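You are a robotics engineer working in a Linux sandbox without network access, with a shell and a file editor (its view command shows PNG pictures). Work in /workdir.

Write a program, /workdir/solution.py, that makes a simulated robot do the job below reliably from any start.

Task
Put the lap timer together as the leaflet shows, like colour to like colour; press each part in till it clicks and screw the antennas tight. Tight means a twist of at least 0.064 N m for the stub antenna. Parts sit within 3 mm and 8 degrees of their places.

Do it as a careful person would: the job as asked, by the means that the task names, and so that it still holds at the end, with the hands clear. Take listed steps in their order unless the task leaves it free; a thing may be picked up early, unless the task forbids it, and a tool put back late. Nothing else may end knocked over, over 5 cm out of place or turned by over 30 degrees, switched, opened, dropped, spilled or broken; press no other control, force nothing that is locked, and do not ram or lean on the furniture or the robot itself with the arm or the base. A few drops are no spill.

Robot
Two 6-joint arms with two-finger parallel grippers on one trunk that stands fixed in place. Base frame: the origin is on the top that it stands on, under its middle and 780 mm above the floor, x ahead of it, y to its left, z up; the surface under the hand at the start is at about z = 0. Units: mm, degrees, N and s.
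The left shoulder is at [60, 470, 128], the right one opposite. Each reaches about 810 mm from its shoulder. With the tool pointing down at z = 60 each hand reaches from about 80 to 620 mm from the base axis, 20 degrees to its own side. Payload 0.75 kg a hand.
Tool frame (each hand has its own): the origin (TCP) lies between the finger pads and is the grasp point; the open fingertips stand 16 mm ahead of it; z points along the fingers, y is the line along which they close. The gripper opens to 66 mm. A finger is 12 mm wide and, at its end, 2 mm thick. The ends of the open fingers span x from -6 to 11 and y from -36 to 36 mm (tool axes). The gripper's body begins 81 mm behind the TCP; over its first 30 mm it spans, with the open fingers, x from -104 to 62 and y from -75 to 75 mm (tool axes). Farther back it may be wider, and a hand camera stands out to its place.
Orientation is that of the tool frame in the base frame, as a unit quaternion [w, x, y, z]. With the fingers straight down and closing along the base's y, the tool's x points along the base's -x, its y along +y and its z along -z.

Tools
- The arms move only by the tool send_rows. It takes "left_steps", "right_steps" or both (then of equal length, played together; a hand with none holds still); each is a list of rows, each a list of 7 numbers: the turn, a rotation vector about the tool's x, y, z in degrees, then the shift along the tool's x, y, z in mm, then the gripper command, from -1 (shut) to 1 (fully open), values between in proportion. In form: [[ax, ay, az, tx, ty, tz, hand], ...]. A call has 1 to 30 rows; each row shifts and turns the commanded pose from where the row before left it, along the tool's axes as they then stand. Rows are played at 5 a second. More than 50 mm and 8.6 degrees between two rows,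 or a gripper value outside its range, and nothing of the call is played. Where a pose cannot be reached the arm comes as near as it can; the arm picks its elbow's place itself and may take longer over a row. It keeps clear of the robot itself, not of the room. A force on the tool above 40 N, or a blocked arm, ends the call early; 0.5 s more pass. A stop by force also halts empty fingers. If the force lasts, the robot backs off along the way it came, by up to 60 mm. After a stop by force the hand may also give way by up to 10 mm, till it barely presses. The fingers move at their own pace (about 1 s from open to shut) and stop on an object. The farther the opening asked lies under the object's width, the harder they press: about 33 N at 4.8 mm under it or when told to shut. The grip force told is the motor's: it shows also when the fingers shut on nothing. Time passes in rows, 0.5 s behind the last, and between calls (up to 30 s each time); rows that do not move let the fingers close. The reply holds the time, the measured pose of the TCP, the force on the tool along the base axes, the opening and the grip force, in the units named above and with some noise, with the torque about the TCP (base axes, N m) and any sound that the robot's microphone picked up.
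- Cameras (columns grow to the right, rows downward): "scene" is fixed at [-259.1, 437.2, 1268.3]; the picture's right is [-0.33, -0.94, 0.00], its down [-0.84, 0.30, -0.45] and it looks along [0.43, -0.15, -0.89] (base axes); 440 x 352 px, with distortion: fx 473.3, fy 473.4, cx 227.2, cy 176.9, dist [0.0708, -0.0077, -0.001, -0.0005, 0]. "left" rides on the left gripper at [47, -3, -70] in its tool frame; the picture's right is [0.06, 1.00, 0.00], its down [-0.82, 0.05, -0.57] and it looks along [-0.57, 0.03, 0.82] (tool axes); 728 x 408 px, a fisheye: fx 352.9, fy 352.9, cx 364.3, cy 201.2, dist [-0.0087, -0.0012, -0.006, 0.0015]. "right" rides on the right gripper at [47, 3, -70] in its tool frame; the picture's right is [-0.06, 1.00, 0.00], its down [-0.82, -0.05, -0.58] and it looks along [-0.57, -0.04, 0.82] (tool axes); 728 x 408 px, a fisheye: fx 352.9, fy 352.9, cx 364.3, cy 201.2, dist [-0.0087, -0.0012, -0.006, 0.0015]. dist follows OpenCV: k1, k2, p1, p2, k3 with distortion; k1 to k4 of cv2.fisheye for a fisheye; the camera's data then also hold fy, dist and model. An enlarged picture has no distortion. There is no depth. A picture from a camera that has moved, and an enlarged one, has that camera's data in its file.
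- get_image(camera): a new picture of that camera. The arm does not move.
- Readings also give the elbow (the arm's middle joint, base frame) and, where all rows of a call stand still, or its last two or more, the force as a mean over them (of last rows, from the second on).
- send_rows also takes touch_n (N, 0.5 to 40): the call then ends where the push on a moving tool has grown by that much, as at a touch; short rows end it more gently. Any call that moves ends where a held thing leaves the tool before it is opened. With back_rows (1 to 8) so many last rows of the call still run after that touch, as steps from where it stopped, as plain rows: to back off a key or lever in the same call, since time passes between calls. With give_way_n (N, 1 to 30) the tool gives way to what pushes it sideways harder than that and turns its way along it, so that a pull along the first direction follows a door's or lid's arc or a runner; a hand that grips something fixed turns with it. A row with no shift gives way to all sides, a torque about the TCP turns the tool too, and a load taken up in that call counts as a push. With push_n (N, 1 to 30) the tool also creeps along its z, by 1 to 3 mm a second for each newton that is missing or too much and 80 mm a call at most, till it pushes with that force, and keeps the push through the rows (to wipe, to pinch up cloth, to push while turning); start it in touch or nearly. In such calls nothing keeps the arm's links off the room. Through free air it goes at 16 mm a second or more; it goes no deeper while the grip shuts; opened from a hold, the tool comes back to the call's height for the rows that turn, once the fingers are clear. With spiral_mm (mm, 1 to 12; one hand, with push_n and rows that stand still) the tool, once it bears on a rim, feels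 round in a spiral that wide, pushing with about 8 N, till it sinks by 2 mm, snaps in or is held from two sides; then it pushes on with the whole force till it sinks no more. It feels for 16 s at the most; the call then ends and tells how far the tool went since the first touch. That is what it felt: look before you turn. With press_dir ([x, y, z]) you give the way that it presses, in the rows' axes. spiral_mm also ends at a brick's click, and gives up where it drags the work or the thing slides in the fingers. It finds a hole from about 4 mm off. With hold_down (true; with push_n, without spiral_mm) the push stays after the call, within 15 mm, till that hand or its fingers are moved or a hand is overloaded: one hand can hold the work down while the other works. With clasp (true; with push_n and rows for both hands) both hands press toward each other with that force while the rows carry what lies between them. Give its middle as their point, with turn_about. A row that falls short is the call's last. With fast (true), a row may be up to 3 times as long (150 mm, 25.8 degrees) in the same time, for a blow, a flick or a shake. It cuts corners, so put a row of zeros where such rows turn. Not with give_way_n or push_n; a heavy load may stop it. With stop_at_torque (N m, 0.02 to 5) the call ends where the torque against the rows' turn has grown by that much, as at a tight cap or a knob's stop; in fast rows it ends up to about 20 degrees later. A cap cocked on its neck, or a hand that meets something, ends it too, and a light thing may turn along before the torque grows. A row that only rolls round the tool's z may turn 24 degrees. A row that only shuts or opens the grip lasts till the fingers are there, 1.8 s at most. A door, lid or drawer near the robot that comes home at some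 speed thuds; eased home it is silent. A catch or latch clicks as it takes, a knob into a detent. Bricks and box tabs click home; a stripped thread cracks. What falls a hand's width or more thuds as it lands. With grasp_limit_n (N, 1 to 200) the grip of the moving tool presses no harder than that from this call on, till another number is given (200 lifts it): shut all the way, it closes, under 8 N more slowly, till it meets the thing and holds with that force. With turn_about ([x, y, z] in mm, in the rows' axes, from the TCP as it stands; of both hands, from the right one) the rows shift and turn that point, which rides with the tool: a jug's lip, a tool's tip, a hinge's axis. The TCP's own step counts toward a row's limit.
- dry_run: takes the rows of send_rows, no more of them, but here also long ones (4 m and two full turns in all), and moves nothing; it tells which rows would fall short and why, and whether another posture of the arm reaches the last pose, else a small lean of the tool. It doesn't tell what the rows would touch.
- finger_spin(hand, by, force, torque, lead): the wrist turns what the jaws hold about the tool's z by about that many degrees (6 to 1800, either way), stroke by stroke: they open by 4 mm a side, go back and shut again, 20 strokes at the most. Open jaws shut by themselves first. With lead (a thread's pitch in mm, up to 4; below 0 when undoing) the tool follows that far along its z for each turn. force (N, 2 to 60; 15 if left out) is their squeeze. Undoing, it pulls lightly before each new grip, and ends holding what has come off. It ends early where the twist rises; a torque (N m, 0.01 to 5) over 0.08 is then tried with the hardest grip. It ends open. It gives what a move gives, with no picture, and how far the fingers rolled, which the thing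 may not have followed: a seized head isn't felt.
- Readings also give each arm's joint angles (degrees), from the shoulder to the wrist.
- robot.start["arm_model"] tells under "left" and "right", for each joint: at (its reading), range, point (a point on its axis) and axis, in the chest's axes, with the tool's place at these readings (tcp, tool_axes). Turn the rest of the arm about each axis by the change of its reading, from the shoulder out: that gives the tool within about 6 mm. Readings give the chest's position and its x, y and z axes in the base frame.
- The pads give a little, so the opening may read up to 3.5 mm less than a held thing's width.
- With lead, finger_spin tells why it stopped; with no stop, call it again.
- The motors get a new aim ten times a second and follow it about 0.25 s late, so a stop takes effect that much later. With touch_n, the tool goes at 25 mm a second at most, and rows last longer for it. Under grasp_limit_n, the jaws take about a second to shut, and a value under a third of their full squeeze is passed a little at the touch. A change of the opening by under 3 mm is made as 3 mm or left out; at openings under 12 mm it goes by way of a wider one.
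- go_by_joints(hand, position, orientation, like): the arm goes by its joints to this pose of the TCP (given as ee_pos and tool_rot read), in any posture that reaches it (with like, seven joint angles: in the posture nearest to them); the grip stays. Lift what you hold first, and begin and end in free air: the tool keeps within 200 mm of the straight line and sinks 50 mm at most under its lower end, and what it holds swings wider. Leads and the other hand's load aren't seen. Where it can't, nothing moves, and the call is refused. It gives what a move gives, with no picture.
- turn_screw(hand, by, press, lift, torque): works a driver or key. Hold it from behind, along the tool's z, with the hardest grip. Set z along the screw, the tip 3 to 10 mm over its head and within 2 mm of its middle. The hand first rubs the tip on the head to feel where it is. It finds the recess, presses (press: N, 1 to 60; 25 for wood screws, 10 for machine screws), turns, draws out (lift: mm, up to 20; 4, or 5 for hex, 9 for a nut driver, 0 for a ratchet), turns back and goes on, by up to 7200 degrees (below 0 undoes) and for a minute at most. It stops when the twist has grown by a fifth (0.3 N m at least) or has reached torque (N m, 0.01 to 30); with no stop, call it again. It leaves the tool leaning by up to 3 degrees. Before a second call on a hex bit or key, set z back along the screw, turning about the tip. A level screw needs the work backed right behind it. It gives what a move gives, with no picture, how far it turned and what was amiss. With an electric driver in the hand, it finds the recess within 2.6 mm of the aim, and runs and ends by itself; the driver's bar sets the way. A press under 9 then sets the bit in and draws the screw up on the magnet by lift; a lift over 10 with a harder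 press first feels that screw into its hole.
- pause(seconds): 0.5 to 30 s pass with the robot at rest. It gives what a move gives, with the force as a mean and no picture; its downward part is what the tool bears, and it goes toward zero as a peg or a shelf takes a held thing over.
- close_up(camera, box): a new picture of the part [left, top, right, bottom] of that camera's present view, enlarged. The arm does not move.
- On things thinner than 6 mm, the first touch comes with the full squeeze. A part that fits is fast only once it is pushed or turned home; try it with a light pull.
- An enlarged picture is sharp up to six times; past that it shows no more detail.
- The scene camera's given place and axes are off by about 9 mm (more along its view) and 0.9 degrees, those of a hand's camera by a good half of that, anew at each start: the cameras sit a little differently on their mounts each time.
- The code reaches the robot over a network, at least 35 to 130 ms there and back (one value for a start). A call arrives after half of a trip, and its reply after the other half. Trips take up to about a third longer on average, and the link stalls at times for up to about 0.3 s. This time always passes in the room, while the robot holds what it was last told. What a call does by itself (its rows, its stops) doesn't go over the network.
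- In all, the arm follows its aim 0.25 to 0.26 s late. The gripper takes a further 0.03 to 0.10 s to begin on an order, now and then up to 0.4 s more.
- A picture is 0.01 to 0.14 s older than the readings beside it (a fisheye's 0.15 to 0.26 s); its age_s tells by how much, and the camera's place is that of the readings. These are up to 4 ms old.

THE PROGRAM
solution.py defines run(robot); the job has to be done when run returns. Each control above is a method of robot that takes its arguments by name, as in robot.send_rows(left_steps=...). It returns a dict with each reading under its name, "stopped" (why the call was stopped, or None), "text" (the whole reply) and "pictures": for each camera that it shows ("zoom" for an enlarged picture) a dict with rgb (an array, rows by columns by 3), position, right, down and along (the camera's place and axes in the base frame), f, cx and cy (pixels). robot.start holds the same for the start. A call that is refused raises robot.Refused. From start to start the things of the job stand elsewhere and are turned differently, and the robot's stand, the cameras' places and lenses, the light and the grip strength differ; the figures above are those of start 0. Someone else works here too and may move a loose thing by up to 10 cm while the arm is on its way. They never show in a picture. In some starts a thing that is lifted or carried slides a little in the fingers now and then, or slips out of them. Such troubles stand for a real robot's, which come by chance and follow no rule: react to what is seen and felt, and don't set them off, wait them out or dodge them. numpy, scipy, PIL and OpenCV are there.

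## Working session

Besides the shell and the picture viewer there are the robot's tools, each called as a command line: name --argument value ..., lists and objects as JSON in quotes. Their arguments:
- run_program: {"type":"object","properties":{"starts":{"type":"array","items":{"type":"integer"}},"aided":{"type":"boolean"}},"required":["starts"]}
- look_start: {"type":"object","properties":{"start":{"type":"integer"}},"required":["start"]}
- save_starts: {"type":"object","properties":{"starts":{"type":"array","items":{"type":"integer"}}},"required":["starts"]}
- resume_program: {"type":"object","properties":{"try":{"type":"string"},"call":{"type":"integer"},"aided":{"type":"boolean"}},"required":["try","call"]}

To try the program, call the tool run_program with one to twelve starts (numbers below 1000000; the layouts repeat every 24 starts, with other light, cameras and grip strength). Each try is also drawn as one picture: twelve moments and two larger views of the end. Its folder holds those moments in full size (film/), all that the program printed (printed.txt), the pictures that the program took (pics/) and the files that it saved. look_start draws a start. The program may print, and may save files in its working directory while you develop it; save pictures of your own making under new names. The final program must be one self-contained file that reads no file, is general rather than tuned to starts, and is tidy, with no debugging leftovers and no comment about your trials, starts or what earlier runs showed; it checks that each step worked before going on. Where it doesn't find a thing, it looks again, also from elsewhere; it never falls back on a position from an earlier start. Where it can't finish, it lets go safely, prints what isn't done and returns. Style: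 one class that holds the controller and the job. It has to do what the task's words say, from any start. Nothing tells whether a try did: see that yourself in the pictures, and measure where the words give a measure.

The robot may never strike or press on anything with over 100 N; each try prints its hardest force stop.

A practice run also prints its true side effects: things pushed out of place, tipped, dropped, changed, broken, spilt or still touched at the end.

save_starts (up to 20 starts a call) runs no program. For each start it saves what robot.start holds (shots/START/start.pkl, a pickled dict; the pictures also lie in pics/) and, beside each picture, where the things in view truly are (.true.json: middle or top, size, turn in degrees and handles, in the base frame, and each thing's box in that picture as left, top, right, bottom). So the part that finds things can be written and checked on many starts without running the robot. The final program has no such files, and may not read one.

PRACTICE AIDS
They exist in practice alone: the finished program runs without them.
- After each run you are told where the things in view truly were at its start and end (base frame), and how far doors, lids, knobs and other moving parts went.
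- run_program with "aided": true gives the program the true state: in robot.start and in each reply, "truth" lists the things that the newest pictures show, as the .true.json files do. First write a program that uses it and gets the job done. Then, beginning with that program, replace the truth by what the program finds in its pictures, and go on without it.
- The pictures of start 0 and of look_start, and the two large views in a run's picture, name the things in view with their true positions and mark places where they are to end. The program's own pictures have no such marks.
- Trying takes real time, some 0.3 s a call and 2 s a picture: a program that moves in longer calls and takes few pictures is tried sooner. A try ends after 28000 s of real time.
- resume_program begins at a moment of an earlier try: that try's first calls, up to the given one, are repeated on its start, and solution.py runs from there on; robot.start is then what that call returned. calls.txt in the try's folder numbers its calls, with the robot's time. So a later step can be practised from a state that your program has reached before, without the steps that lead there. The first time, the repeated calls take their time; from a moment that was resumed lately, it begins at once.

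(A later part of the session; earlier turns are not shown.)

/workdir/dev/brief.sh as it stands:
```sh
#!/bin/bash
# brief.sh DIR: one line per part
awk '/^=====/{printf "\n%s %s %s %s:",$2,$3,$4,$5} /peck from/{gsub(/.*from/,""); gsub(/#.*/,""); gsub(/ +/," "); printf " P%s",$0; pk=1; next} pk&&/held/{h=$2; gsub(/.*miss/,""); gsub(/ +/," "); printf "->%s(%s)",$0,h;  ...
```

```bash
cd /workdir/dev; sed -n 431,900p p3_job.py
```

```text
    def find(self, item):
        """Look for a thing around the place where it was last seen, then all over the desk."""
        last = item.last_seen
        places = [] if last is None else [(*last[:2, 3], yaw) for yaw in (0, 70, -70)]
        places += [(x, y, 0) for x, y in ((300, 290), (200, 160), (300, 30), (450, 60), (400, 230), (300, 460), (190, 300))]
        if not self.held:
            self.grip = 1.0
        for x, y, yaw in places:
            poses = [backed(frame((x, y, 0), (a, b, 0)) @ spin(yaw + turn) @ DOWN, 200)
                     for a, b, turn in product((0, -15, 15, 30), (0, -15, 15, -30, 30), (0, -35))]
            slant = [0.01 * angle(pose[:3, 2], -UP) ** 2 for pose in poses]
            self.travel(poses[np.argmin(self.crowding(poses, 66, 18, self.burden()) + slant)])
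            view = self.overview()
            if item.pose is not None or self.spot(view, item):
                return
        raise RuntimeError(f"the {item.name} was not found")

    # Taking parts

    def easiest(self, part, tools, width, limit=np.inf):
        """Of tool poses at a part or its place, the one with most room there and on the way in: its cost and index."""
        tools = np.array(tools)
        slant = angle(tools[:, :3, 2], -UP)
        costs = 0.03 * slant ** 2 + np.where(slant > 56, np.inf, 0) + 0.02 * angle(tools[:, :3, 0], self.read[:3, 0])
        for old in part.tried:
            costs += 60 * ((norm(tools[:, :3, 3] - old[:3, 3], axis=1) < 10) & (np.abs(tools - old)[:, :3, :3].max((1, 2)) < 0.2))
        for back, room, share in ((0, 5, 1), (25, 7, 0.3), (55, 10, 0.2)):
            hopeful = costs < limit
            if hopeful.any():
                costs[hopeful] += share * self.crowding(backed(tools[hopeful], back), width, room, but=[part])
        return costs.min(), costs.argmin()

    def free_spot(self, part):
        """The place on the desk, in easy reach, that has most room for a part and the hand."""
        radius = norm(part.model.points[:, :2], axis=1).max()
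        disc = skin(shape([(lathe(0, 0, [(radius, 20), (radius, 22)], 12), "black", 0)]))
        tools = np.array([frame((x, y, 30)) @ DOWN for x, y in product(range(160, 471, 15), range(-20, 561, 15))])
        stretch = np.abs(norm(tools[:, :2, 3] - self.shoulder[:2], axis=1) - 300)
        cost = self.crowding(tools, 40, 25, disc, [part]) + self.crowding(tools @ spin(90), 40, 25, disc, [part])
        return frame(tools[np.argmin(cost + 0.005 * stretch ** 2)][:3, 3] * (1, 1, 0))

    def laying(self, part, grip, spot, limit=np.inf):
        """The best way to lay a part that is held so on a spot, as upright as can be: its cost and the tool's pose."""
        best = limit, None
        for rest, _ in part.rests:
            tools = [spot @ spin(yaw) @ rest @ turn @ grip for yaw in range(0, 360, 45) for turn in part.turns]
            tilt = 0.02 * angle(rest[:3, 2], UP) ** 2
            cost, index = self.easiest(part, tools, part.size + 6, best[0] - tilt)
            if cost + tilt < best[0]:
                best = cost + tilt, tools[index]
        return best

    def choose_shove(self, part, best):
        """A way to push a cell along its length into the open with the shut fingertips, if that beats the best grip."""
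        pose = self.pose_of(part)
        pose = frame((*pose[:2, 3], 9), (0, 0, heading(pose)))
        plain = [turn @ grip.open for grip in part.grips if grip.cost < 10 for turn in part.turns]
        for side in (-1, 1):
            ways = np.array([frame((0, -42 * side, -1), (a, b, 0)) @ spin(yaw) @ DOWN @ TIPS
                             for a, b, yaw in product((0, -15, 15), range(-24, 25, 6), range(0, 360, 90))])
            costs = self.crowding(backed(pose @ ways, 35), 0, 5, but=[part]) + 0.03 * angle(ways[:, :3, 2], -UP) ** 2
            for length in range(0, 141, 20):
                shove = frame(side * length * pose[:3, 1])
                costs = np.maximum(costs, self.crowding(shove @ pose @ ways, 0, 5, but=[part]))
                way, core = ways[costs.argmin()], np.linspace((0, -40, 0), (0, 40, 0), 9)
                cost = max(costs.min(), self.crowding([shove @ pose @ way], 0, 5, apply(inv(way), core), [part])[0])
                if cost > best.cost:
                    break
                cost += DETOUR + 0.3 * length + self.easiest(part, shove @ pose @ plain, 40, best.cost - cost)[0]
                if length and cost < best.cost:
                    best = SimpleNamespace(cost=cost, open=way, opening=0, shove=shove)
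        return best

    def choose_grip(self, part):
        """The grip that best suits both where a part lies and its seat; where that is poor, one to lay it elsewhere."""
        pose, best = self.pose_of(part), SimpleNamespace(cost=3000, open=None)
        pose = lifted(pose, max(0.0, -apply(pose, part.model.points)[:, 2].min()))
        for detour in (False, True):
            spot = self.free_spot(part) if detour and best.cost > DETOUR else None
            for grip in sorted(part.grips, key=lambda grip: grip.cost):
                cost = DETOUR if detour else grip.cost
                if cost >= best.cost:
                    break
                taking, index = self.easiest(part, [pose @ turn @ grip.open for turn in part.turns], grip.opening, best.cost - cost)
                cost, turn = cost + taking, part.turns[index]
                if cost >= best.cost:
                    continue
                if detour:
                    cost += self.laying(part, grip.shut, spot, best.cost - cost)[0]
                else:
                    seats = [self.base.pose @ part.seat @ turn @ grip.shut for turn in part.turns]
                    cost += self.easiest(part, seats, part.size + 5, best.cost - cost)[0]
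                if cost < best.cost - 1e-6:
                    best = SimpleNamespace(cost=cost, open=turn @ grip.open, shut=turn @ grip.shut, opening=grip.opening, detour=detour)
        if best.cost > CRAMPED and part.name == "cell":
            best = self.choose_shove(part, best)
        if best.open is None:
            self.lose(part)
            raise RuntimeError(f"the {part.name} lies so that it cannot be gripped")
        return best

    def sight(self, part, search):
        """Take a close look at a part that is about to be gripped.

        In a hole it may have come to lean, and a row of like edges, as the hood's vents, may lock a fit one edge off.
        """
        def refit(pose, deviations, search):
            return self.refit(view, part, pose, leeway(pose, frame(apply(pose, part.key[1])), deviations), search)

        view, holder = self.look(), part.on
        steady = holder is not None and self.confirm(view, holder, search)
        pose, loose = self.pose_of(part), np.array([10, 10, 4, part.rock, part.rock, 8]) * (1 if search > 25 else 0.4)
        found = refit(pose, (1.5, 1.5, 1, 0.7, 0.7, 2), 0) if steady else refit(pose, loose, search)
        if found.score < 0.85 and holder is None:
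            found = max([found] + [refit(found.pose @ frame((0, y, 0)), loose, 0) for y in (-6, 6)], key=merit)
        elif found.score < 0.7:
            leans = [shifted(pose, np.r_[0, 0, 0, a, b, 0]) for a, b in product((-14, 0, 14), repeat=2)]
            loose[3:5] = loose[2]
            other = max((refit(lean, loose, search) for lean in leans), key=merit)
            if other.score > max(0.6, found.score + 0.15):
                found, steady = other, steady and holder is self.base
        if found.score < 0.45:
            self.lose(part if steady or holder is None else holder)
            raise RuntimeError(f"the {part.name} is not where it was")
        self.put(part, found.pose, holder if steady or holder is self.base else None)

    def reach_round(self, part, grip):
        """Bring the open fingers round a part, by sight."""
        part.tried.append(self.pose_of(part) @ grip)
        self.move(backed(self.pose_of(part) @ grip, 24), 12)
        self.sight(part, 20)
        if self.width < part.size + 12:
            self.settle(backed(self.pose_of(part) @ grip, 20), 1)
        self.move(backed(self.pose_of(part) @ grip, 5), 12)
        for _ in range(3):
            if not self.bears():
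                self.settle(self.pose_of(part) @ grip, 0.8)
            self.sight(part, 20)
            miss = norm(gap(self.pose_of(part) @ grip, self.tool)[:3])
            if miss < 1.5 or self.bears():
                break
        if miss > 3.5:
            raise RuntimeError(f"the hand did not get to the {part.name}")

    def approach(self, part):
        """Bring the open hand over a part and choose the grip; a loose part is looked for anew from there."""
        def hover():
            grip = self.choose_grip(part)
            self.grip = grip.opening / 33 - 1
            self.travel(backed(self.pose_of(part) @ grip.open, 55 if part.on else 85))
            return grip

        grip = hover()
        for _ in range(0 if part.on else 3):
            self.lose(part)
            views = self.overview(), self.look()
            if not any(self.spot(view, part, 0.55) for view in views[::-1]):
                raise RuntimeError(f"the {part.name} is not where it was")
            grip = hover()
            if norm(gap(part.pose, part.last_seen)[:3]) < 30:
                break
        return grip

    def pick(self, part):
        grip = self.approach(part)
        if part.on is None:
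            self.move(backed(part.pose @ grip.open, 55), 12)
        self.sight(part, 70)
        self.reach_round(part, grip.open)
        if not grip.opening:
            self.move(grip.shove @ self.tool, 5)
            self.put(part, grip.shove @ self.pose_of(part))
            self.move(backed(self.tool, 50))
            return
        self.set_grip(0)
        if abs(self.width + 1.3 - part.size) > 3:
            self.set_grip(grip.opening)
            raise RuntimeError(f"the fingers missed the {part.name}")
        miss = twist(inv(self.tool) @ self.pose_of(part) @ grip.open)
        self.hold = frame((miss[0], 0, miss[2]), (0, miss[4], 0)) @ inv(grip.shut)
        self.put(part, self.tool @ self.hold, self.hand)
        self.move(lifted(self.tool, 25), 8, 0)
        if grip.detour:
            self.set_down()

    def check_hold(self, view):
        """Measure how the part sits in the fingers. A slide is believed where it fits the picture clearly better."""
        def refit(deviations, drop=0, swing=0, search=0):
            hold = frame(drop * self.tool[2, :3] * (-1, 0, -1)) @ PINCH @ frame(turn=(0, swing, 0)) @ inv(PINCH) @ self.hold
            return self.refit(view, part, self.tool @ hold, leeway(hold, PINCH, deviations), search)

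        part = self.held
        found = refit(SNUG)
        if found.count < 40:
            part.pose = self.hold
            return True
        for enough, margin, deviations, *starts in SLIDES:
            if found.score < enough:
                best = max((refit(deviations, *start) for start in product(*starts)), key=merit)
                if best.score > 0.5 and merit(best) > margin * merit(found):
                    found, self.hold = best, inv(self.tool) @ best.pose
        if found.score > 0.35:
            self.put(part, found.pose, self.hand)
        return found.score > 0.35

    def let_go(self, part):
        self.set_grip(part.size + 6)
        self.move(backed(self.tool, 20), 8, 0)
        self.move(backed(self.tool, 30))

    def set_down(self):
        """Lay the held part on a free spot of the desk."""
        part = self.held
        spot = self.free_spot(part)
        tool = self.laying(part, inv(part.pose), spot)[1]
        if tool is None:
            tool = lifted(spot, self.burden()[:, 2].max()) @ DOWN
        self.travel(lifted(tool, 50))
        self.overview()
        self.settle(lifted(tool, 15), 2)
        self.send(self.rows(self.line(self.read, lifted(self.read, -26), 2)), touch_n=5)
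        self.put(part, self.pose_of(part))
        self.let_go(part)

    # Fitting parts

    def mouth(self):
        return self.base.pose @ lifted(self.held.seat, self.held.entry)

    def over(self, turn, step):
        """The tool's pose that holds the part, turned as it will sit, a step away from the mouth of its seat."""
        return self.mouth() @ step @ turn @ inv(self.held.pose)

    def gauge(self, search):
        """Look at the held part and the base together; gives how far the part is off the way into its seat, and its height."""
        part = self.held
        view = self.look(part.box)
        if not self.confirm(view, self.base, search):
            self.lose(self.base)
            raise RuntimeError("the base is not where it was")
        if not self.check_hold(view):
            self.set_down()
            raise RuntimeError(f"the {part.name} has shifted in the fingers")
        offset = inv(self.mouth()) @ self.pose_of(part)
        return norm(offset[:2, 3] - np.clip(offset[:2, 3], 0, part.path[-1][:2, 3])), apply(offset, part.feet)[:, 2].max()

    def line_up(self, part):
        """Bring the held part close over its seat; gives the turn in which it will sit."""
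        cost, index = self.easiest(part, [self.over(turn, frame((0, 0, -part.entry))) for turn in part.turns], part.size + 5)
        if cost > CRAMPED:
            self.set_down()
            raise RuntimeError(f"the {part.name} cannot be fitted as it is held")
        turn = part.turns[index]
        self.travel(self.over(turn, frame(part.stations[0])))
        self.gauge(80)
        self.hold, self.clicked = part.pose, False
        for station in part.stations[1:]:
            self.settle(self.over(turn, frame(station)), 2)
            self.gauge(0)
        return turn

    def enter(self, part, turn):
        """Lower the held part lightly into the mouth of its seat; where it lands on the rim, lift it and aim anew."""
        for x, y in AIMS:
            first, *others = [self.over(turn, frame((x, y, 0)) @ step) for step in part.path]
            self.settle(first, 0.45)
            for pose in others:
                self.move(pose, 1.5, touching=True)
            miss, height = self.gauge(0)
            if -2 < height < -0.4 and miss < 1.2:
                self.move(lifted(self.tool, -3), 1.5, touching=True)
                miss, height = self.gauge(0)
            elif height < -2 and miss > 2:
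                self.move(self.over(turn, part.path[-1]), 1.5, touching=True)
                miss, height = self.gauge(0)
            if self.clicked or height < -2 and miss < 2.5:
                return
        self.move(lifted(self.tool, 15), 5)
        raise RuntimeError(f"the {part.name} did not go into its place")

    def push(self, force):
        """Press downward with a force. The soft arm yields outward under load, so the press is aimed a little inward."""
        way = -UP - 0.3 * apply(spin(self.bearing(self.read)), (1, 0, 0))
        self.send([[0.0, 0.0, 0.0, *(1.2 * way @ self.tool[:3, :3]).tolist(), self.grip]] * 30, touch_n=force)
        self.check_grip()

    def check_seat(self, part):
        """Look at a part that the hand has left on the base; gives how far it is from its seat."""
        view = self.look(part.box)
        self.locate(view, self.base, 20)
        pose = self.pose_of(part)
        found = self.refit(view, part, pose, leeway(pose, pose, (0.4, 0.4, 1, 2, 2, 2)), 12)
        if found.score > 0.5:
            self.put(part, found.pose, self.base)
        return norm(part.pose[:3, 3] - part.seat[:3, 3])

    def press_home(self, part):
        """Press with the shut fingertips on a part that stands in the mouth of its seat."""
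        top = self.pose_of(part)[:3, 3] + part.model.points[:, 2].max() * UP
        tool = frame(top, (0, 0, heading(self.tool @ DOWN))) @ DOWN @ TIPS
        self.grip = -1.0
        self.settle(lifted(tool, 20), 2)
        self.check_seat(part)
        tool[:2, 3] += self.pose_of(part)[:2, 3] - top[:2]
        self.settle(lifted(tool, 3), 0.7)
        self.push(32)
        self.move(lifted(self.tool, 40), 12)

    def press_in(self, part):
        turn = self.line_up(part)
        self.enter(part, turn)
        if not self.clicked:
            self.push(part.push)
        if not self.clicked and self.gauge(0)[1] > -3.5:
            self.move(lifted(self.tool, part.entry + 10), 5)
            raise RuntimeError(f"the {part.name} sticks in the mouth of its seat")
        self.put(part, self.base.pose @ part.seat @ turn if self.clicked else self.pose_of(part), self.base)
        part.done = self.clicked
        self.let_go(part)
        if not self.clicked:
            self.press_home(part)
            if not self.clicked:
                raise RuntimeError(f"the {part.name} did not click")
            part.pose, part.done = part.seat @ turn, True
        self.check_seat(part)

    def set_on_post(self, part):
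        """Set an antenna on its post and start it on the thread."""
        turn = self.line_up(part)
        self.enter(part, turn)
        self.push(4)
        row = [*(-8 * part.pose[:3, 2]).tolist(), 0.0, 0.0, 0.0, self.grip]
        self.send([row] * 6, turn_about=part.pose[:3, 3].tolist(), stop_at_torque=0.06)
        self.put(part, lifted(self.base.pose @ part.seat @ turn, 2.5), self.base)
        self.let_go(part)

    def roll(self, degrees, step, **options):
        """Turn the hand about its own axis; gives how far it turned."""
        count, before = int(abs(degrees) / step) + 1, self.reply["left_joint angles"][6]
        self.send([[0.0, 0.0, degrees / count, 0.0, 0.0, 0.0, self.grip]] * count, **options)
        return before - self.reply["left_joint angles"][6]

    def stroke(self, part, span, step, force, torque):
        """Take a new grip on an antenna and turn it; gives how far, and whether the twist rose to the torque."""
        self.roll(self.reply["left_joint angles"][6] - span / 2, 23)
        self.set_grip(0, force)
        if abs(self.width + 1 - part.size) > 4:
            self.set_grip(part.size + 18)
            self.lose(part)
            raise RuntimeError("the antenna left its post")
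        turned = self.roll(span, step, stop_at_torque=torque)
        stiff = "torque" in (self.reply["stopped"] or "")
        self.set_grip(part.size + 9)
        return turned, stiff

    def screw_tight(self, part):
        grip = inv(part.pose) @ frame(part.pose[:3, 3], (0, 0, self.bearing(self.pose_of(part)))) @ part.grips[0].shut
        self.grip = (part.size + 9) / 33 - 1
        self.travel(backed(self.pose_of(part) @ grip, 40))
        self.sight(part, 30)
        self.reach_round(part, grip)
        total, tight = 0, False
        while not tight and total < 2000:
            turned, stiff = self.stroke(part, 220, 12, 18, 0.05)
            total += turned
            tight = stiff and self.stroke(part, 40, 2, 28, 0.09)[1]
        self.put(part, self.base.pose @ part.seat, self.base)
        self.let_go(part)
        if not tight or self.check_seat(part) > 2.5:
            raise RuntimeError("the antenna did not come tight")
        part.done = True

    # The whole job

    def install(self, part):
        for holder in (self.base, part.on):
            if holder is not None and holder is not self.hand and holder.pose is None:
                self.find(holder)
        if part.pose is None:
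            self.find(part)
        if part is not self.held and not (part.threaded and part.on is self.base):
            self.pick(part)
        if part is self.held:
            self.set_on_post(part) if part.threaded else self.press_in(part)
        if part.threaded and part.on is self.base:
            self.screw_tight(part)

    def withdraw(self):
        if self.held:
            self.set_down()
        self.travel(SURVEY[0])

    def attempt(self, step, *arguments):
        """Try a step; where it goes wrong, say so and take the empty hand out of the way."""
        try:
            step(*arguments)
            return True
        except (RuntimeError, self.robot.Refused) as trouble:
            print(f"Trouble: {trouble}.")
            if not self.held and self.tool[2, 3] < 150:
                self.send(self.rows(self.line(self.read, backed(self.read, 45), 12)))
            return False

    def run(self):
        self.park_right_arm()
        if any(self.attempt(self.survey) for _ in range(2)):
            for part in self.parts:
                for _ in range(8):
                    if not part.done:
                        self.attempt(self.install, part)
                if not part.done:
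                    break
        any(self.attempt(self.withdraw) for _ in range(2))
        left = [part.name for part in self.parts if not part.done]
        print("Not fitted: " + ", ".join(left) + "." if left else "The lap timer is put together.")
```

```bash
cd /workdir/dev; cat dbg.py off.py show.py; cat x2.py x4.py
```

```text
import pickle,time as _time,traceback
np.set_printoptions(precision=1,suppress=True,linewidth=200)
_KNOWN=('time','left_mean','hardest','stops so','left_ee','left_tool','left_force','left_torque','left_width','left_grip','left_joint ','left_elbow','right','chest','left joints allow')
_out=open('dbg.txt','w',buffering=1)
def say(*a): print(*a,file=_out)
_wall={}; _t0=_time.time(); _fit=fit; _last=[None]; _all=[]
def fit(*a,**k):
    _last[0]=_fit(*a,**k); _all.append(_last[0]); return _last[0]
class Spy:
    def __init__(s,r): s.r=r; s.start=r.start; s.Refused=r.Refused; s.n=0; s.pic=None
    def __getattr__(s,k):
        def f(**kw):
            s.n+=1; t=_time.time(); o=getattr(s.r,k)(**kw); _wall[k]=_wall.get(k,0)+_time.time()-t
            if k=='close_up': s.pic=o['pictures']['zoom']
            elif k not in('dry_run','get_image'):
                e=[l for l in o['text'].split('\n') if not l.startswith(_KNOWN)]
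                if e: say('   ! call',s.n,str(e).replace('; the commanded pose is now the measured one','').replace('the left tool went since the first touch','went').replace(' (left hand)','').replace("the force on the tool changed by as much as was asked; the commanded pose now lies on the row's line, as far along as the tool got",'touch').replace('it sank and bears again, or is held from two sides','sank'))
            return o
        return f
class D(LapTimerJob):
    def __init__(s,robot,run=None,call=0):
        import os
        s.log=[]; s.touch=False; spy=Spy(robot)
        if run:
            p='/workdir/runs/'+run+'/start.pkl'
            spy.start=pickle.load(open(p if os.path.exists(p) else '/workdir/shots/%s/start.pkl'%run.split('start')[1],'rb'))
        pickle.dump(dict(spy.start),open('start.pkl','wb'))
        super().__init__(spy)
        if run: s.take_readings(robot.start); s.resume(run,call)
    def state(s,t=''):
        r=s.reply; say('  ',t,'#%d'%s.robot.n,'t',r['time'],'tool',twist(s.tool@DOWN),'F',r.get('left_mean force',r['left_force']),'T',r['left_torque'],'w',r['left_width'],'elb',r['left_elbow'][1])
    def look(s,box=NEAR):
        v=super().look(box); p=dict(s.robot.pic); p['rgb']=cv2.imencode('.jpg',p['rgb'][...,::-1],[1,97])[1]
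        s.log.append(dict(pic=p,hold=s.hold,call=s.robot.n,read=s.read,lean=s.lean,rise=s.rise,mount=s.mount,gain=s.gain,width=s.width,q=s.reply['left_joint angles'],
            things=[(t.name,s.pose_of(t),'hand' if t.on is s.hand else t.on and t.on.name) for t in [s.base,s.rack,*s.parts,*s.room]]))
        return v
    def calibrate_mount(s):
        o=super().calibrate_mount(); say('mount %.2f'%_last[0].score,twist(s.mount@inv(s.nominal_mount))); return o
    def locate(s,v,h,*a,**k):
        del _all[:]; o=super().locate(v,h,*a,**k); say('    p%d'%(len(s.log)-1),h.name,'%.2f %d'%(o,_last[0].count),twist(h.pose)[[0,1,5]],'lean',s.lean[:2],'rise %.1f'%s.rise,'' if len(_all)==1 else 'multi %.2f'%_all[0].score,'' if o>0.4 else 'FAILED'); return o
    def seek(s,v,i):
        t=_time.time(); o=super().seek(v,i); say('    p%d seek'%(len(s.log)-1),i.name,'%.2f'%o[0],None if o[1] is None else twist(o[1]),'%.0fs'%(_time.time()-t)); return o
    def sight(s,p,*a):
        s.rf=[]
        try: super().sight(p,*a)
        finally: say('    p%d sight'%(len(s.log)-1),' '.join('%.2f/%d'%(f.score,f.count) for f in s.rf[:1]+sorted(s.rf[1:],key=lambda f:-f.score)[:1]),None if p.pose is None else twist(p.pose))
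    rf=[]
    def refit(s,*a):
        f=super().refit(*a); s.rf.append(f); return f
    def check_hold(s,v):
        h=s.hold; del _all[:]; o=super().check_hold(v); s.hs='%.2f %.2f/%d'%(_all[0].score,max(f.score for f in _all),len(_all))+(' SLID'+str(twist(inv(PINCH)@s.hold@inv(h)@PINCH)) if s.hold is not h else '')
        if not o: say('       held',s.hs,'FAILED')
        return o
    def check_seat(s,p):
        o=super().check_seat(p); say('    seat %.2f %d'%(_last[0].score,_last[0].count),twist(p.pose),'off %.1f'%o); return o
    def stroke(s,*a):
        o=super().stroke(*a); say('    stroke',a[1:],'%.0f'%o[0],o[1],'w',s.sw,'T',s.st,twist(s.tool@DOWN)[:5]); return o
    def roll(s,*a,**k):
        o=super().roll(*a,**k); s.st=s.reply['left_torque']; s.sw=s.width; return o
    def move(s,g,*a,**k):
        if k.get('touching') and not s.touch: say('      peck from',(inv(s.mouth())@s.pose_of(s.held))[:3,3],'#%d'%s.robot.n)
        s.touch=k.get('touching')
        super().move(g,*a,**k); s.forces.append((s.reply['left_force'][2],bool(s.touch),s.robot.n))
        if s.bears() and not s.touch: say('      BEARS',s.reply['left_force'],'#%d'%s.robot.n)
    forces=[]
    def press_home(s,p):
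        say('PRESS HOME'); super().press_home(p)
    def set_down(s):
        say('SET DOWN'); super().set_down()
    def gauge(s,*a,**k):
        o=super().gauge(*a,**k); h=s.held; say('       held',s.hs,twist(DOWN@h.pose),'miss',(inv(s.mouth())@s.pose_of(h))[:3,3],'h %.1f'%o[1]); return o
    def choose_grip(s,p,*a,**k):
        t=_time.time(); g=super().choose_grip(p,*a,**k); say('   grip cost %.0f'%g.cost,'SHOVE %d'%g.shove[1,3] if not g.opening else 'DETOUR' if g.detour else '','tool',twist(s.pose_of(p)@g.open@DOWN),'open',g.opening,'%.1fs'%(_time.time()-t)); return g
    def travel(s,g,*a,**k):
        t=_time.time(); o=super().travel(g,*a,**k); s.state('travelled %.0fs'%(_time.time()-t)); return o
    def set_grip(s,w,force=200):
        super().set_grip(w,force)
        if w==0 and force==200: s.state('grip'); 
    def push(s,*a,**k):
        s.state('before'); o=super().push(*a,**k); s.state('pushed'); return o
    def install(s,p):
        say('=====',p.name,'#%d'%s.robot.n,'p%d'%len(s.log))
        try: return super().install(p)
        except RuntimeError as e: say('TROUBLE',e); raise
    def survey(s):
        super().survey(); say('room',[twist(t.pose)[[0,1,5]] for t in s.room[1:]])
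    def truth(s,name):
        return [(t['centre'],t['yaw'],t['tilt'],t['foot_top_z']) for t in s.robot.get_image(camera='left').get('truth',[]) if name in t['name']]
    def go(s,f):
        try: f()
        except Exception: say(traceback.format_exc()); print(traceback.format_exc()[-150:])
        finally: pickle.dump(s.log,open('log.pkl','wb')); say('FZ',np.percentile([f[0] for f in s.forces if not f[1]] or [0],(0,1,50,95,99,100))); say('WALL %.0f'%(_time.time()-_t0),{k:round(v) for k,v in _wall.items()},'cpu %.0f'%_time.process_time(),'calls',s.robot.n,'pics',len(s.log),'t',s.reply['time'])
    def resume(s,run,call):
        log=pickle.load(open('/workdir/runs/'+run+'/log.pkl','rb')); k=max(i for i,l in enumerate(log) if l['call']<=call); l=log[k]; n=log[min(k+1,len(log)-1)]
        s.robot.n=call; s.lean,s.rise,s.mount,s.gain,s.hold=n['lean'],n['rise'],l['mount'],l['gain'],n['hold']; s.levels=[(s.read,s.lean,s.rise)]
        s.room+=[wall(),leaflet()]; now=s.read; s.read=n['read']
        for it,(name,p,on) in zip([s.base,s.rack,*s.parts,*s.room],n['things']):
            s.put(it,p,dict(hand=s.hand,base=s.base,rack=s.rack).get(on) if p is not None else None); it.done=on=='base' and not it.threaded
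        s.read=now; s.grip=-1.0 if s.held else s.width/33-1
"""offline harness: replays recorded survey pictures"""
import sys,pickle,json,glob,time
sys.path.insert(0,'/workdir')
from mont import mont
exec(''.join(open('/workdir/dev/'+f).read() for f in('p1_vision.py','p2_models.py','p3_job.py')))
np.set_printoptions(precision=1,suppress=True,linewidth=170)
def truth(n):
    T=json.load(open(glob.glob('/workdir/shots/%d/pics/*scene*.true.json'%(n%24))[0])); return T if isinstance(T,list) else T.get('things',T)
def picture(l): return dict(rgb=l['rgb'],right=l['told'][:3,0],down=l['told'][:3,1],along=l['told'][:3,2],position=l['told'][:3,3],f=l['f'],cx=l['centre'][0],cy=l['centre'][1])
class Fake:
    def __init__(s,n,log): s.start=pickle.load(open('/workdir/shots/%d/start.pkl'%n,'rb')); s.log=log; s.queue=[]
    def close_up(s,camera,box): return dict(pictures=dict(zoom=picture(s.log[s.queue.pop(0)])))
def overlay(view,rgb,items,box=None,s=1,gain=1.3):
    x,y,w,h=box or (0,0,*view.size)
    im=cv2.resize(cv2.convertScaleAbs(rgb[y:y+h,x:x+w,::-1],alpha=gain),None,fx=s,fy=s,interpolation=cv2.INTER_CUBIC)
    for k,(M,p) in enumerate(items):
        m=outline(view,M,p,[t for i,t in enumerate(items) if i!=k])
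        for q in (project(view,apply(p,m.points))-(x,y)+0.5)*s-0.5: cv2.circle(im,(int(q[0]*8),int(q[1]*8)),6,(255,255,0),-1,cv2.LINE_AA,3)
    return im
_logs={}
def getlog(run):
    if run not in _logs: _logs[run]=pickle.load(open(glob.glob('/workdir/runs/'+run+'*/log.pkl')[0],'rb'))
    return _logs[run]
def restore(run,i,state=None):
    """job, view, rgb as they were at look i (things as believed at look `state`)"""
    log=getlog(run); l=log[i]; j=LapTimerJob(Fake(0,[]))
    j.read,j.lean,j.rise,j.mount,j.gain,j.width=l['read'],l['lean'],l['rise'],l['mount'],l['gain'],l['width']
    j.hold=l.get('hold'); j.levels=[(j.read,j.lean,j.rise)]; j.reply=dict(j.reply); j.reply['left_joint angles']=l['q']
    T=log[i if state is None else state]['things']; items=[j.base,j.rack,*j.parts,*j.room]
    if len(T)>len(items): j.room+=[wall(),leaflet()]; items=[j.base,j.rack,*j.parts,*j.room]
    for it,(n,p,on) in zip(items,T):
        on=dict(hand=j.hand,base=j.base,rack=j.rack).get(on)
        j.put(it,p,on if p is not None else None)
    rgb=np.ascontiguousarray(cv2.imdecode(l['pic']['rgb'],1)[...,::-1]); v=make_view(dict(l['pic'],rgb=rgb),j.gain)
    v.camera,v.fingers=j.tool@j.mount,shape(finger_solids(j.width)); return j,v,rgb
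def draw(j,v,rgb,items,box=None,s=1,gain=1.3,label=''):
    x,y,w,h=box or (0,0,*v.size)
    im=cv2.resize(cv2.convertScaleAbs(rgb[y:y+h,x:x+w,::-1],alpha=gain),None,fx=s,fy=s,interpolation=cv2.INTER_CUBIC if s>=1 else cv2.INTER_AREA)
    for it in items:
        p=inv(v.camera)@j.pose_of(it); m=outline(v,j.whole(it),p,j.backdrop(v,it)); px=project(v,apply(p,m.points))
        if not len(px): continue
        o,st=match(v,m,px,2)
        for q,good in zip((px-(x,y)+0.5)*s-0.5,(st>0.5)&(abs(o)<1.5)): cv2.circle(im,(int(q[0]*8),int(q[1]*8)),6,(255,255,0) if good else (255,0,255),-1,cv2.LINE_AA,3)
    cv2.putText(im,label,(3,14),0,0.5,(0,255,255),1); return im
def sheet(ims,c=2):
    H=max(i.shape[0] for i in ims); W=max(i.shape[1] for i in ims); c=min(c,len(ims)); ims=list(ims)
    while len(ims)%c: ims.append(ims[0]*0)
    ims=[np.pad(i,((0,H-i.shape[0]),(0,W-i.shape[1]),(0,0))) for i in ims]
    cv2.imwrite('/workdir/v/a.png',np.vstack([np.hstack(ims[k:k+c]) for k in range(0,len(ims),c)]))
def after(run,i,items=None,**k):
    """picture i with the outlines as they were believed after it had been used"""
    j,v,rgb=restore(run,i); j2,_,_=restore(run,i+1)
    j.lean,j.rise=j2.lean,j2.rise; j.base.pose=j2.base.pose; j.rack.pose=j2.rack.pose; v.camera=j.tool@j.mount
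    if j2.held and j.held: j.held.pose=j2.held.pose
    return draw(j,v,rgb,items(j) if items else [j.base]+([j.held] if j.held else []),label='p%d'%i,**k)
"""show.py RUN p1 p2 ... [-s scale] [-c cols] [-b x y w h] [-raw]: logged looks with the believed outlines (state at the next look)"""
from off import *
import argparse
A=argparse.ArgumentParser(); A.add_argument('run'); A.add_argument('p',type=int,nargs='+'); A.add_argument('-s',type=float,default=0.5); A.add_argument('-c',type=int,default=4)
A.add_argument('-b',type=int,nargs=4); A.add_argument('-raw',action='store_true'); a=A.parse_args()
log=pickle.load(open(glob.glob('/workdir/runs/'+a.run+'*/log.pkl')[0],'rb'))
ims=[]
for i in a.p:
    l=log[i]; rgb=cv2.imdecode(l['pic']['rgb'],1)[...,::-1]
    x,y,w,h=a.b or (0,0,rgb.shape[1],rgb.shape[0])
    im=cv2.resize(cv2.convertScaleAbs(rgb[y:y+h,x:x+w,::-1],alpha=1.3),None,fx=a.s,fy=a.s,interpolation=cv2.INTER_AREA if a.s<1 else cv2.INTER_CUBIC)
    if not a.raw:
        for pts,col in l.get('drawn',[]):
            for q in (pts-(x,y)+0.5)*a.s-0.5: cv2.circle(im,(int(q[0]*8),int(q[1]*8)),4,col,-1,cv2.LINE_AA,3)
    cv2.putText(im,'p%d'%i,(3,14),0,0.5,(0,255,255),1); ims.append(im)
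H=max(i.shape[0] for i in ims); W=max(i.shape[1] for i in ims)
while len(ims)%min(a.c,len(ims)): ims.append(ims[0]*0)
ims=[np.pad(i,((0,H-i.shape[0]),(0,W-i.shape[1]),(0,0))) for i in ims]; c=min(a.c,len(ims))
cv2.imwrite('/workdir/v/a.png',np.vstack([np.hstack(ims[k:k+c]) for k in range(0,len(ims),c)])); print(rgb.shape)
def run(robot):
    j=D(robot); j.go(j.run)
def run(robot):
    j=D(robot,'026_start3',417)
    def f():
        for part in j.parts:
            if not part.done: j.install(part)
    j.go(f)
```

```bash
cd /workdir/dev; for n in 29 40 56; do echo "## $n"; ./brief.sh ../runs/037_start$n | cut -c1-600; done
```

```text
## 29

red card #10 p5: P [0.1 0.2 1.9] -> [ 2.8 -0.5 0.6] h 0.6(0.83) P [0.3 0.2 2.1] -> [ 0. -0. -1.2] h -1.2(0.87) snap seat 1.00 251 [18.3 57. 12.2 0.1 3.9 1.2] off 0.9
yellow card #50 p15: P [-0.2 0.6 1.4] -> [-0. -0.1 -2.2] h -2.2(0.87) snap seat 1.00 245 [18.3 19. 12. 0.1 2.2 0.1] off 0.7
green card #80 p23: P [ 0.3 -0. 2.1] -> [ 0.2 0. -0.9] h -0.9(0.90) P [-0.2 0.3 0.9] -> [ 0.2 0. -1.9] h -1.9(0.89) snap seat 0.94 252 [ 18.5 -19.1 12. 0.1 5.3 0.3] off 0.6
blue card #130 p35: P [-0.8 -1.6 2.1] -> [ 0.1 -0.1 -1.1] h -1.1(0.90) P [-0.2 0.1 0.4] -> [ 0.1 -0.1 -1.8] h -1.8(0.89) snap seat 0.88 235 [ 18.6 -57.1 11.8 0.1 1.4 -0. ] off 0.5
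processor #179 p47 : P [0.2 0. 1.7] -> [ 1.9 -0. 0.1] h 0.1(0.79) P [-0.3 0.8 0.7] -> [ 0. -0. -1.7] h -1.7(0.74) snap seat 0.90 405 [-15. 27. 12.7 0.6 3.8 -0.4] off 1.4
beeper #220 p57 : SLID P [ 0.1 -0.3 1. ] -> [ 0.6 -0.8 0.5] h 0.5(1.00) P [0.4 0.5 0.8] -> [-0.1 0.2 -2.5] h -2.5(0.98) snap seat 1.00 56 [-13.5 -51. 10.8 0.6 1.4 0. ] off 0.5
cell #265 p69 : F TROUBLE the hand did not get to the cell
cell #286 p74 : P [ 0.1 -1.6 4.8] -> [-1.5 0.9 -7.2] h -6.6(0.58) snap seat 0.98 398 [-51.6 38.9 24.1 -2.4 8. -1.1] off 0.6
cell #328 p84 : TROUBLE the hand did not get to the cell
cell #340 p89 : P [-0.2 -2. 5. ] -> [-1.7 1.3 -4.8] h -4.0(0.66) snap seat 0.96 402 [-51.4 -39.6 24.5 -1.5 -8. -0.3] off 1.1
hood #377 p99 : P [-2.9 -2.4 8.1] -> [-0.2 -3.3 -3.4] h -3.4(0.87) P [-2.5 -2.3 8.6] -> [-2.8 -3. -2.5] h -2.5(0.84) P [-1.8 -2.7 7.8] -> [-1.1 -3.4 -2.6] h -2.6(0.82) P [-2.6 -4.6 9.2] -> [-1.6 -3.2 -2.9] h -2.9(0.82) F P [-2.5 -2.5 8.2] -> [-0.5 -3.6 -2.7] h -2.7(0.83) P [-3. -3. 8.2] -> [-0.3 -3.4 -3.1] h -3.1(0.83) P [-1.9 -1.7 7.9] -> [-0.5 -3. -2.6] h -2.6(0.82) P [-3.1 -2.7 7.9]  F TROUBLE the base is not where it was
hood #492 p123 :-> [-90.1 4. 47.8] h 47.8(0.85) P [-2.9 -1.6 7.6] -> [-2.4 -4.4 -2.6] h -2.6(0.83) P [-2.9 -2.3 8.2] -> [ 0.1 -4.5 -4.4] h -4.4(0.85) P [-1.8 -2.4 8.2] -> [-0.6 -4.1 -3.2] h -3.2(0.86) P [-3. -2.5 8.6] -> [-2. -4.1 -2.7] h -2.7(0.83) P [-1.9 -2.1 8.2] -> [-1.7 -4.6 -3.5] h -3.5(0.84) P [-2.4 -3. 8. ] -> [-1.3 -4.2 -3.3] h -3.3(0.86) F P [-2.8 -1.7 8. ] -> [ 0.4 -4.1 -3.4] h -3.4(0.90) P [-3.3 -3.6 7.6]  F TROUBLE the base is not where it was
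hood #603 p147 :-> [-91.3 3.9 45.8] h 45.8(0.88) P [-2.5 -2.7 8.1] -> [-0.7 -4.6 -3.5] h -3.5(0.88) P [-2.8 -2.7 7.5] -> [-2.7 -4.2 -2.4] h -2.4(0.85) P [-1.9 -2.4 7.1] -> [-1.6 -4.6 -2.7] h -2.7(0.85) P [-3.4 -2.2 8.1]  F-> [-3.6 -4.3 -2.1] h -2.1(0.88) P [-2.4 -1.4 7.2] -> [-1.8 -4.4 -2.6] h -2.6(0.87) P [-1.4 -3.5 8.9] -> [-1.7 -4.5 -3.2] h -3.2(0.85) P [-1.1 -2.9 8.5] -> [-0.8 -4.4 -3.7] h -3.7(0.87) P [-3.8 -3.1 8.1] -> [-3.5 -4. -2.2] h -2.2(0.91) TROUBLE the hood did not go into its place
hood #709 p172 : P [-2.1 -2.7 8.2] -> [-0.2 -4.2 -4.2] h -4.2(0.86) P [-2.5 -2.8 8.7] -> [-2. -3.9 -2.4] h -2.4(0.86) P [-1.7 -2.1 8.4] -> [-2.7 -3.8 -2.4] h -2.4(0.86) P [-3.1 -2. 7.6] -> [-2.4 -3.9 -2. ] h -2.0(0.85) P [-2.4 -1.5 8.1] -> [-2.5 -3.9 -2.6] h -2.6(0.87) P [-2.5 -3.3 7.2] -> [-1.1 -3.9 -2.7] h -2.7(0.87) P [-1.6 -2.4 7.3] -> [ 0.1 -2.7 -2. ] h -2.0(0.92) P [-3.8 -2.9 8.1] -> [-2.2 -3.9 -2.4] h -2.4(0.89) TROUBLE the hood did not go into its place
hood #797 p191 : P [-2.5 -2. 7.7] -> [-0.8 -4. -2.6] h -2.6(0.87) P [-2.7 -2.3 8.5] -> [-3.1 -4. -2.7] h -2.7(0.84) P [-1.4 -2.4 8.4] -> [-2.5 -4. -2.2] h -2.2(0.85) P [-2.7 -2.6 7.8] -> [-1.3 -4.1 -3.1] h -3.1(0.89) P [-2.5 -1. 7.1] -> [-2.7 -4.1 -2.4] h -2.4(0.88) P [-2.7 -3.8 7.8] -> [-0.2 -4.1 -4. ] h -4.0(0.87) P [-1.7 -2. 7.9] -> [-1.2 -4. -2.4] h -2.4(0.89) P [-3.9 -2.4 8.1]  F-> [-2. -3.9 -2.8] h -2.8(0.85) TROUBLE the hood did not go into its place
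hood #896 p211 : P [-2.6 -3.1 8. ] -> [-1.5 -3.9 -2.7] h -2.7(0.87) P [-2.8 -2.6 7.6] -> [-1. -3.7 -2.5] h -2.5(0.86) P [-1.9 -2.9 7.4] -> [-0.7 -2.6 -0.9] h -0.9(0.87) P [-3.2 -2.5 8.5] -> [-1.4 -3.9 -2.6] h -2.6(0.87) P [-2.5 -2.2 8.5] -> [-2.3 -3.7 -2.4] h -2.4(0.87) P [-1.5 -3.8 7.5]  F-> [-0.7 -4.4 -2.9] h -2.9(0.90) P [-0.8 -2.1 7.9] -> [-0.7 -4. -3.3] h -3.3(0.86) P [-3.4 -3.2 8.5] -> [-1.4 -3.8 -2.3] h -2.3(0.88) TROUBLE the hood did not go into its place
hood #993 p230 : P [-3. -4.5 8.8] -> [-0.5 -3.9 -3.7] h -3.7(0.86) P [-0.7 -3.5 8.3] -> [-1. -4. -3.3] h -3.3(0.85) P [-2.4 -3.3 8.9] -> [-0.8 -3.9 -3.7] h -3.7(0.86) P [-3.2 -3.8 8.2] -> [-1.8 -3.6 -2.5] h -2.5(0.85) P [-2.2 -2.5 7.6] -> [-1.7 -2.9 -1.6] h -1.6(0.85) P [-2.6 -2.8 8.1] -> [-0.8 -4. -3.4] h -3.4(0.86) P [-1.5 -3. 8.2] -> [ 0.1 -3.5 -2.6] h -2.6(0.86) P [-4. -2.6 8. ] -> [-3.4 -3.5 -2.4] h -2.4(0.86) TROUBLE the hood did not go into its place
hood #1093 p249 : P [-2.3 -2.7 8.5] -> [-0.8 -4.2 -2.6] h -2.6(0.84) P [-2.9 -2.4 7.5] -> [ 0.1 -4.4 -2.1] h -2.1(0.83) P [-1.8 -2.5 8.8] -> [-0.2 -4.2 -3.5] h -3.5(0.85) P [-3.1 -1.9 7.8] -> [-0.5 -3.2 -1.7] h -1.7(0.86) P [-2.6 -1.6 8.2] -> [-2.1 -4.1 -2.9] h -2.9(0.85) P [-2.5 -3.3 8.7] -> [-0.6 -4.3 -3.1] h -3.1(0.85) P [-2.2 -2.5 7.8] -> [-0.2 -4.5 -3.5] h -3.5(0.85) P [-4. -4.3 8.3] -> [-1.8 -4.2 -2.7] h -2.7(0.85) TROUBLE the hood did not go into its place SETDOWN
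## 40

red card #10 p5: SLID P [-0.5 -0.3 1.3] -> [-0.5 -0.1 -1.6] h -1.6(0.89) snap seat 0.86 228 [18.5 57. 12.7 0.1 6.8 0.3] off 1.3
yellow card #40 p14: P [-0.4 0. 1. ] -> [-0.2 0.1 -2.1] h -2.1(0.91) snap seat 1.00 229 [18.3 19. 11.9 -0. 0.7 0.1] off 0.6
green card #67 p22: P [-0.3 -0.3 2.3] -> [ 0.2 -0. -2.4] h -2.4(0.91) snap seat 0.99 185 [ 18.6 -19. 11.7 0.4 -0.7 0.5] off 0.4
blue card #104 p31: P [ 0.1 -0.2 2.2] -> [-0.3 -0.1 -2.3] h -2.3(0.90) snap seat 0.98 223 [ 18.5 -57.1 11.7 0.1 -0.3 0.4] off 0.4
processor #135 p39 : P [ 0.4 -0.1 1.6] -> [ 0.2 -0. -2.2] h -2.2(0.75) snap seat 0.95 366 [-15. 27.1 12.7 0.4 3.2 0.3] off 1.4
beeper #168 p47 : P [-0.2 0.2 1. ] -> [-2.1 1.1 -0.1] h -0.1(1.00) P [0.1 0.4 1.5] -> [-1.3 0.3 -0.2] h -0.2(1.00) P [1.4 1. 0.8] -> [-1.1 1.5 -0.1] h -0.1(1.00) P [-0.6 2.1 1.2] -> [-3.7 2.7 -0. ] h -0.0(1.00) P [0.2 0.5 1.4] -> [-1. 1.5 -0.2] h -0.2(1.00) P [ 0.5 -0.8 1.3] -> [-2. -0.2 -0.1] h -0.1(1.00) P [ 1. -0.8 1. ] -> [-0.5 0.3 -4.5] h -4.5(1.00) snap seat 1.00 18 [-13.5 -51. 10.4 -0.2 0.5 15. ] off 0.1
cell #257 p66 : P [ 0.1 -1.5 4.7] -> [-0.3 1.6 -3.8] h -3.2(0.73) snap seat 0.97 267 [-51.5 39.5 24.2 3.2 -8. -0.3] off 0.8
cell #303 p78 : P [-0.3 -2.8 5. ] -> [ 2.1 1.3 -4.2] h -3.7(0.74) snap seat 0.96 274 [-51.5 -38.5 24.3 2.9 0. -0.5] off 0.9
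hood #360 p91 : SLID F TROUBLE the base is not where it was
hood #401 p102 : TROUBLE the base was not found
hood #422 p112 : TROUBLE the base was not found
hood #442 p122 : TROUBLE the base was not found
hood #462 p132 : TROUBLE the base was not found
hood #483 p142 : TROUBLE the base was not found
hood #504 p152 : TROUBLE the base was not found
hood #524 p162 : TROUBLE the base was not found SETDOWN [! call 547 ['stopped in row 7: the force on the tool passed its limit at 40 N (the reading] SETDOWN [! call 551 ['stopped in row 6: the force on the tool passed its limit at 44 N (the reading]
## 56

red card #10 p5: P [-1. 0.2 1. ] -> [ 0.1 0.2 -3.6] h -3.6(0.91) snap seat 1.00 246 [18.2 57.1 12.3 0.2 4.5 -0.2] off 1.0
yellow card #44 p13: P [0. 0.1 1.2] -> [ 1.6 -1.3 -0. ] h -0.0(0.89) P [ 0.8 -0.3 1.9] -> [ 0.1 0.1 -2.2] h -2.2(0.85) snap seat 0.99 242 [18.2 19. 12.2 0.4 4.3 -0.3] off 0.9
green card #84 p22: P [-0.2 0.1 0.9] -> [ 0.3 0.1 -2.3] h -2.3(0.93) snap seat 0.82 195 [ 17.8 -19. 11.8 0. 1.4 -0.2] off 0.7
blue card #114 p30: P [0.1 0.4 1.2] -> [ 0.3 0.3 -1.8] h -1.8(0.93) snap seat 1.00 227 [ 18.4 -57. 11.8 1.1 0.5 0.2] off 0.4
processor #154 p40 : P [ 0.2 -0.3 1.5] -> [-0.2 0. -2.8] h -2.8(0.73) snap seat 0.92 413 [-15. 27. 12.5 0.1 3.8 -0.1] off 1.2
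beeper #183 p48 : F P [-0.1 -0.8 2. ] -> [ 0.3 0.3 -2.8] h -2.8(0.95) snap seat 1.00 42 [-13.4 -51. 10.7 0.4 1.2 15. ] off 0.5
cell #229 p63 : TROUBLE the hand did not get to the cell
cell #243 p68 : SETDOWN
cell #271 p74 : P [ 0.7 -1.8 4.5] -> [ 1.1 -0.1 -4.6] h -4.3(0.75) snap seat 0.95 383 [-51.3 38.7 26. -0.2 -0. 0.2] off 2.5
cell #315 p85 : TROUBLE the hand did not get to the cell
cell #330 p90 : TROUBLE the hand did not get to the cell
cell #348 p95 : SETDOWN
cell #384 p102 : P [-0.4 -2.1 4.9] -> [ 2.3 -0.1 -3.6] h -3.3(0.75) snap seat 0.97 394 [-51.4 -39.4 24.6 -1.1 0. -0.1] off 1.2
hood #425 p114 : F TROUBLE the base is not where it was
hood #448 p122 : [! call 449 ['stopped in row 7: the force on the tool passed its limit at 43 N (the reading] TROUBLE the arm met something on its way
hood #450 p122 : TROUBLE the base was not found
hood #474 p132 : TROUBLE the base was not found
hood #498 p142 : TROUBLE the base was not found
hood #522 p152 : TROUBLE the base was not found
hood #546 p162 : TROUBLE the base was not found
hood #570 p172 : TROUBLE the base was not found SETDOWN [! call 597 ['stopped in row 8: the force on the tool passed its limit at 44 N (the reading] SETDOWN [! call 602 ['stopped in row 3: the force on the tool passed its limit at 41 N (the reading]
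```

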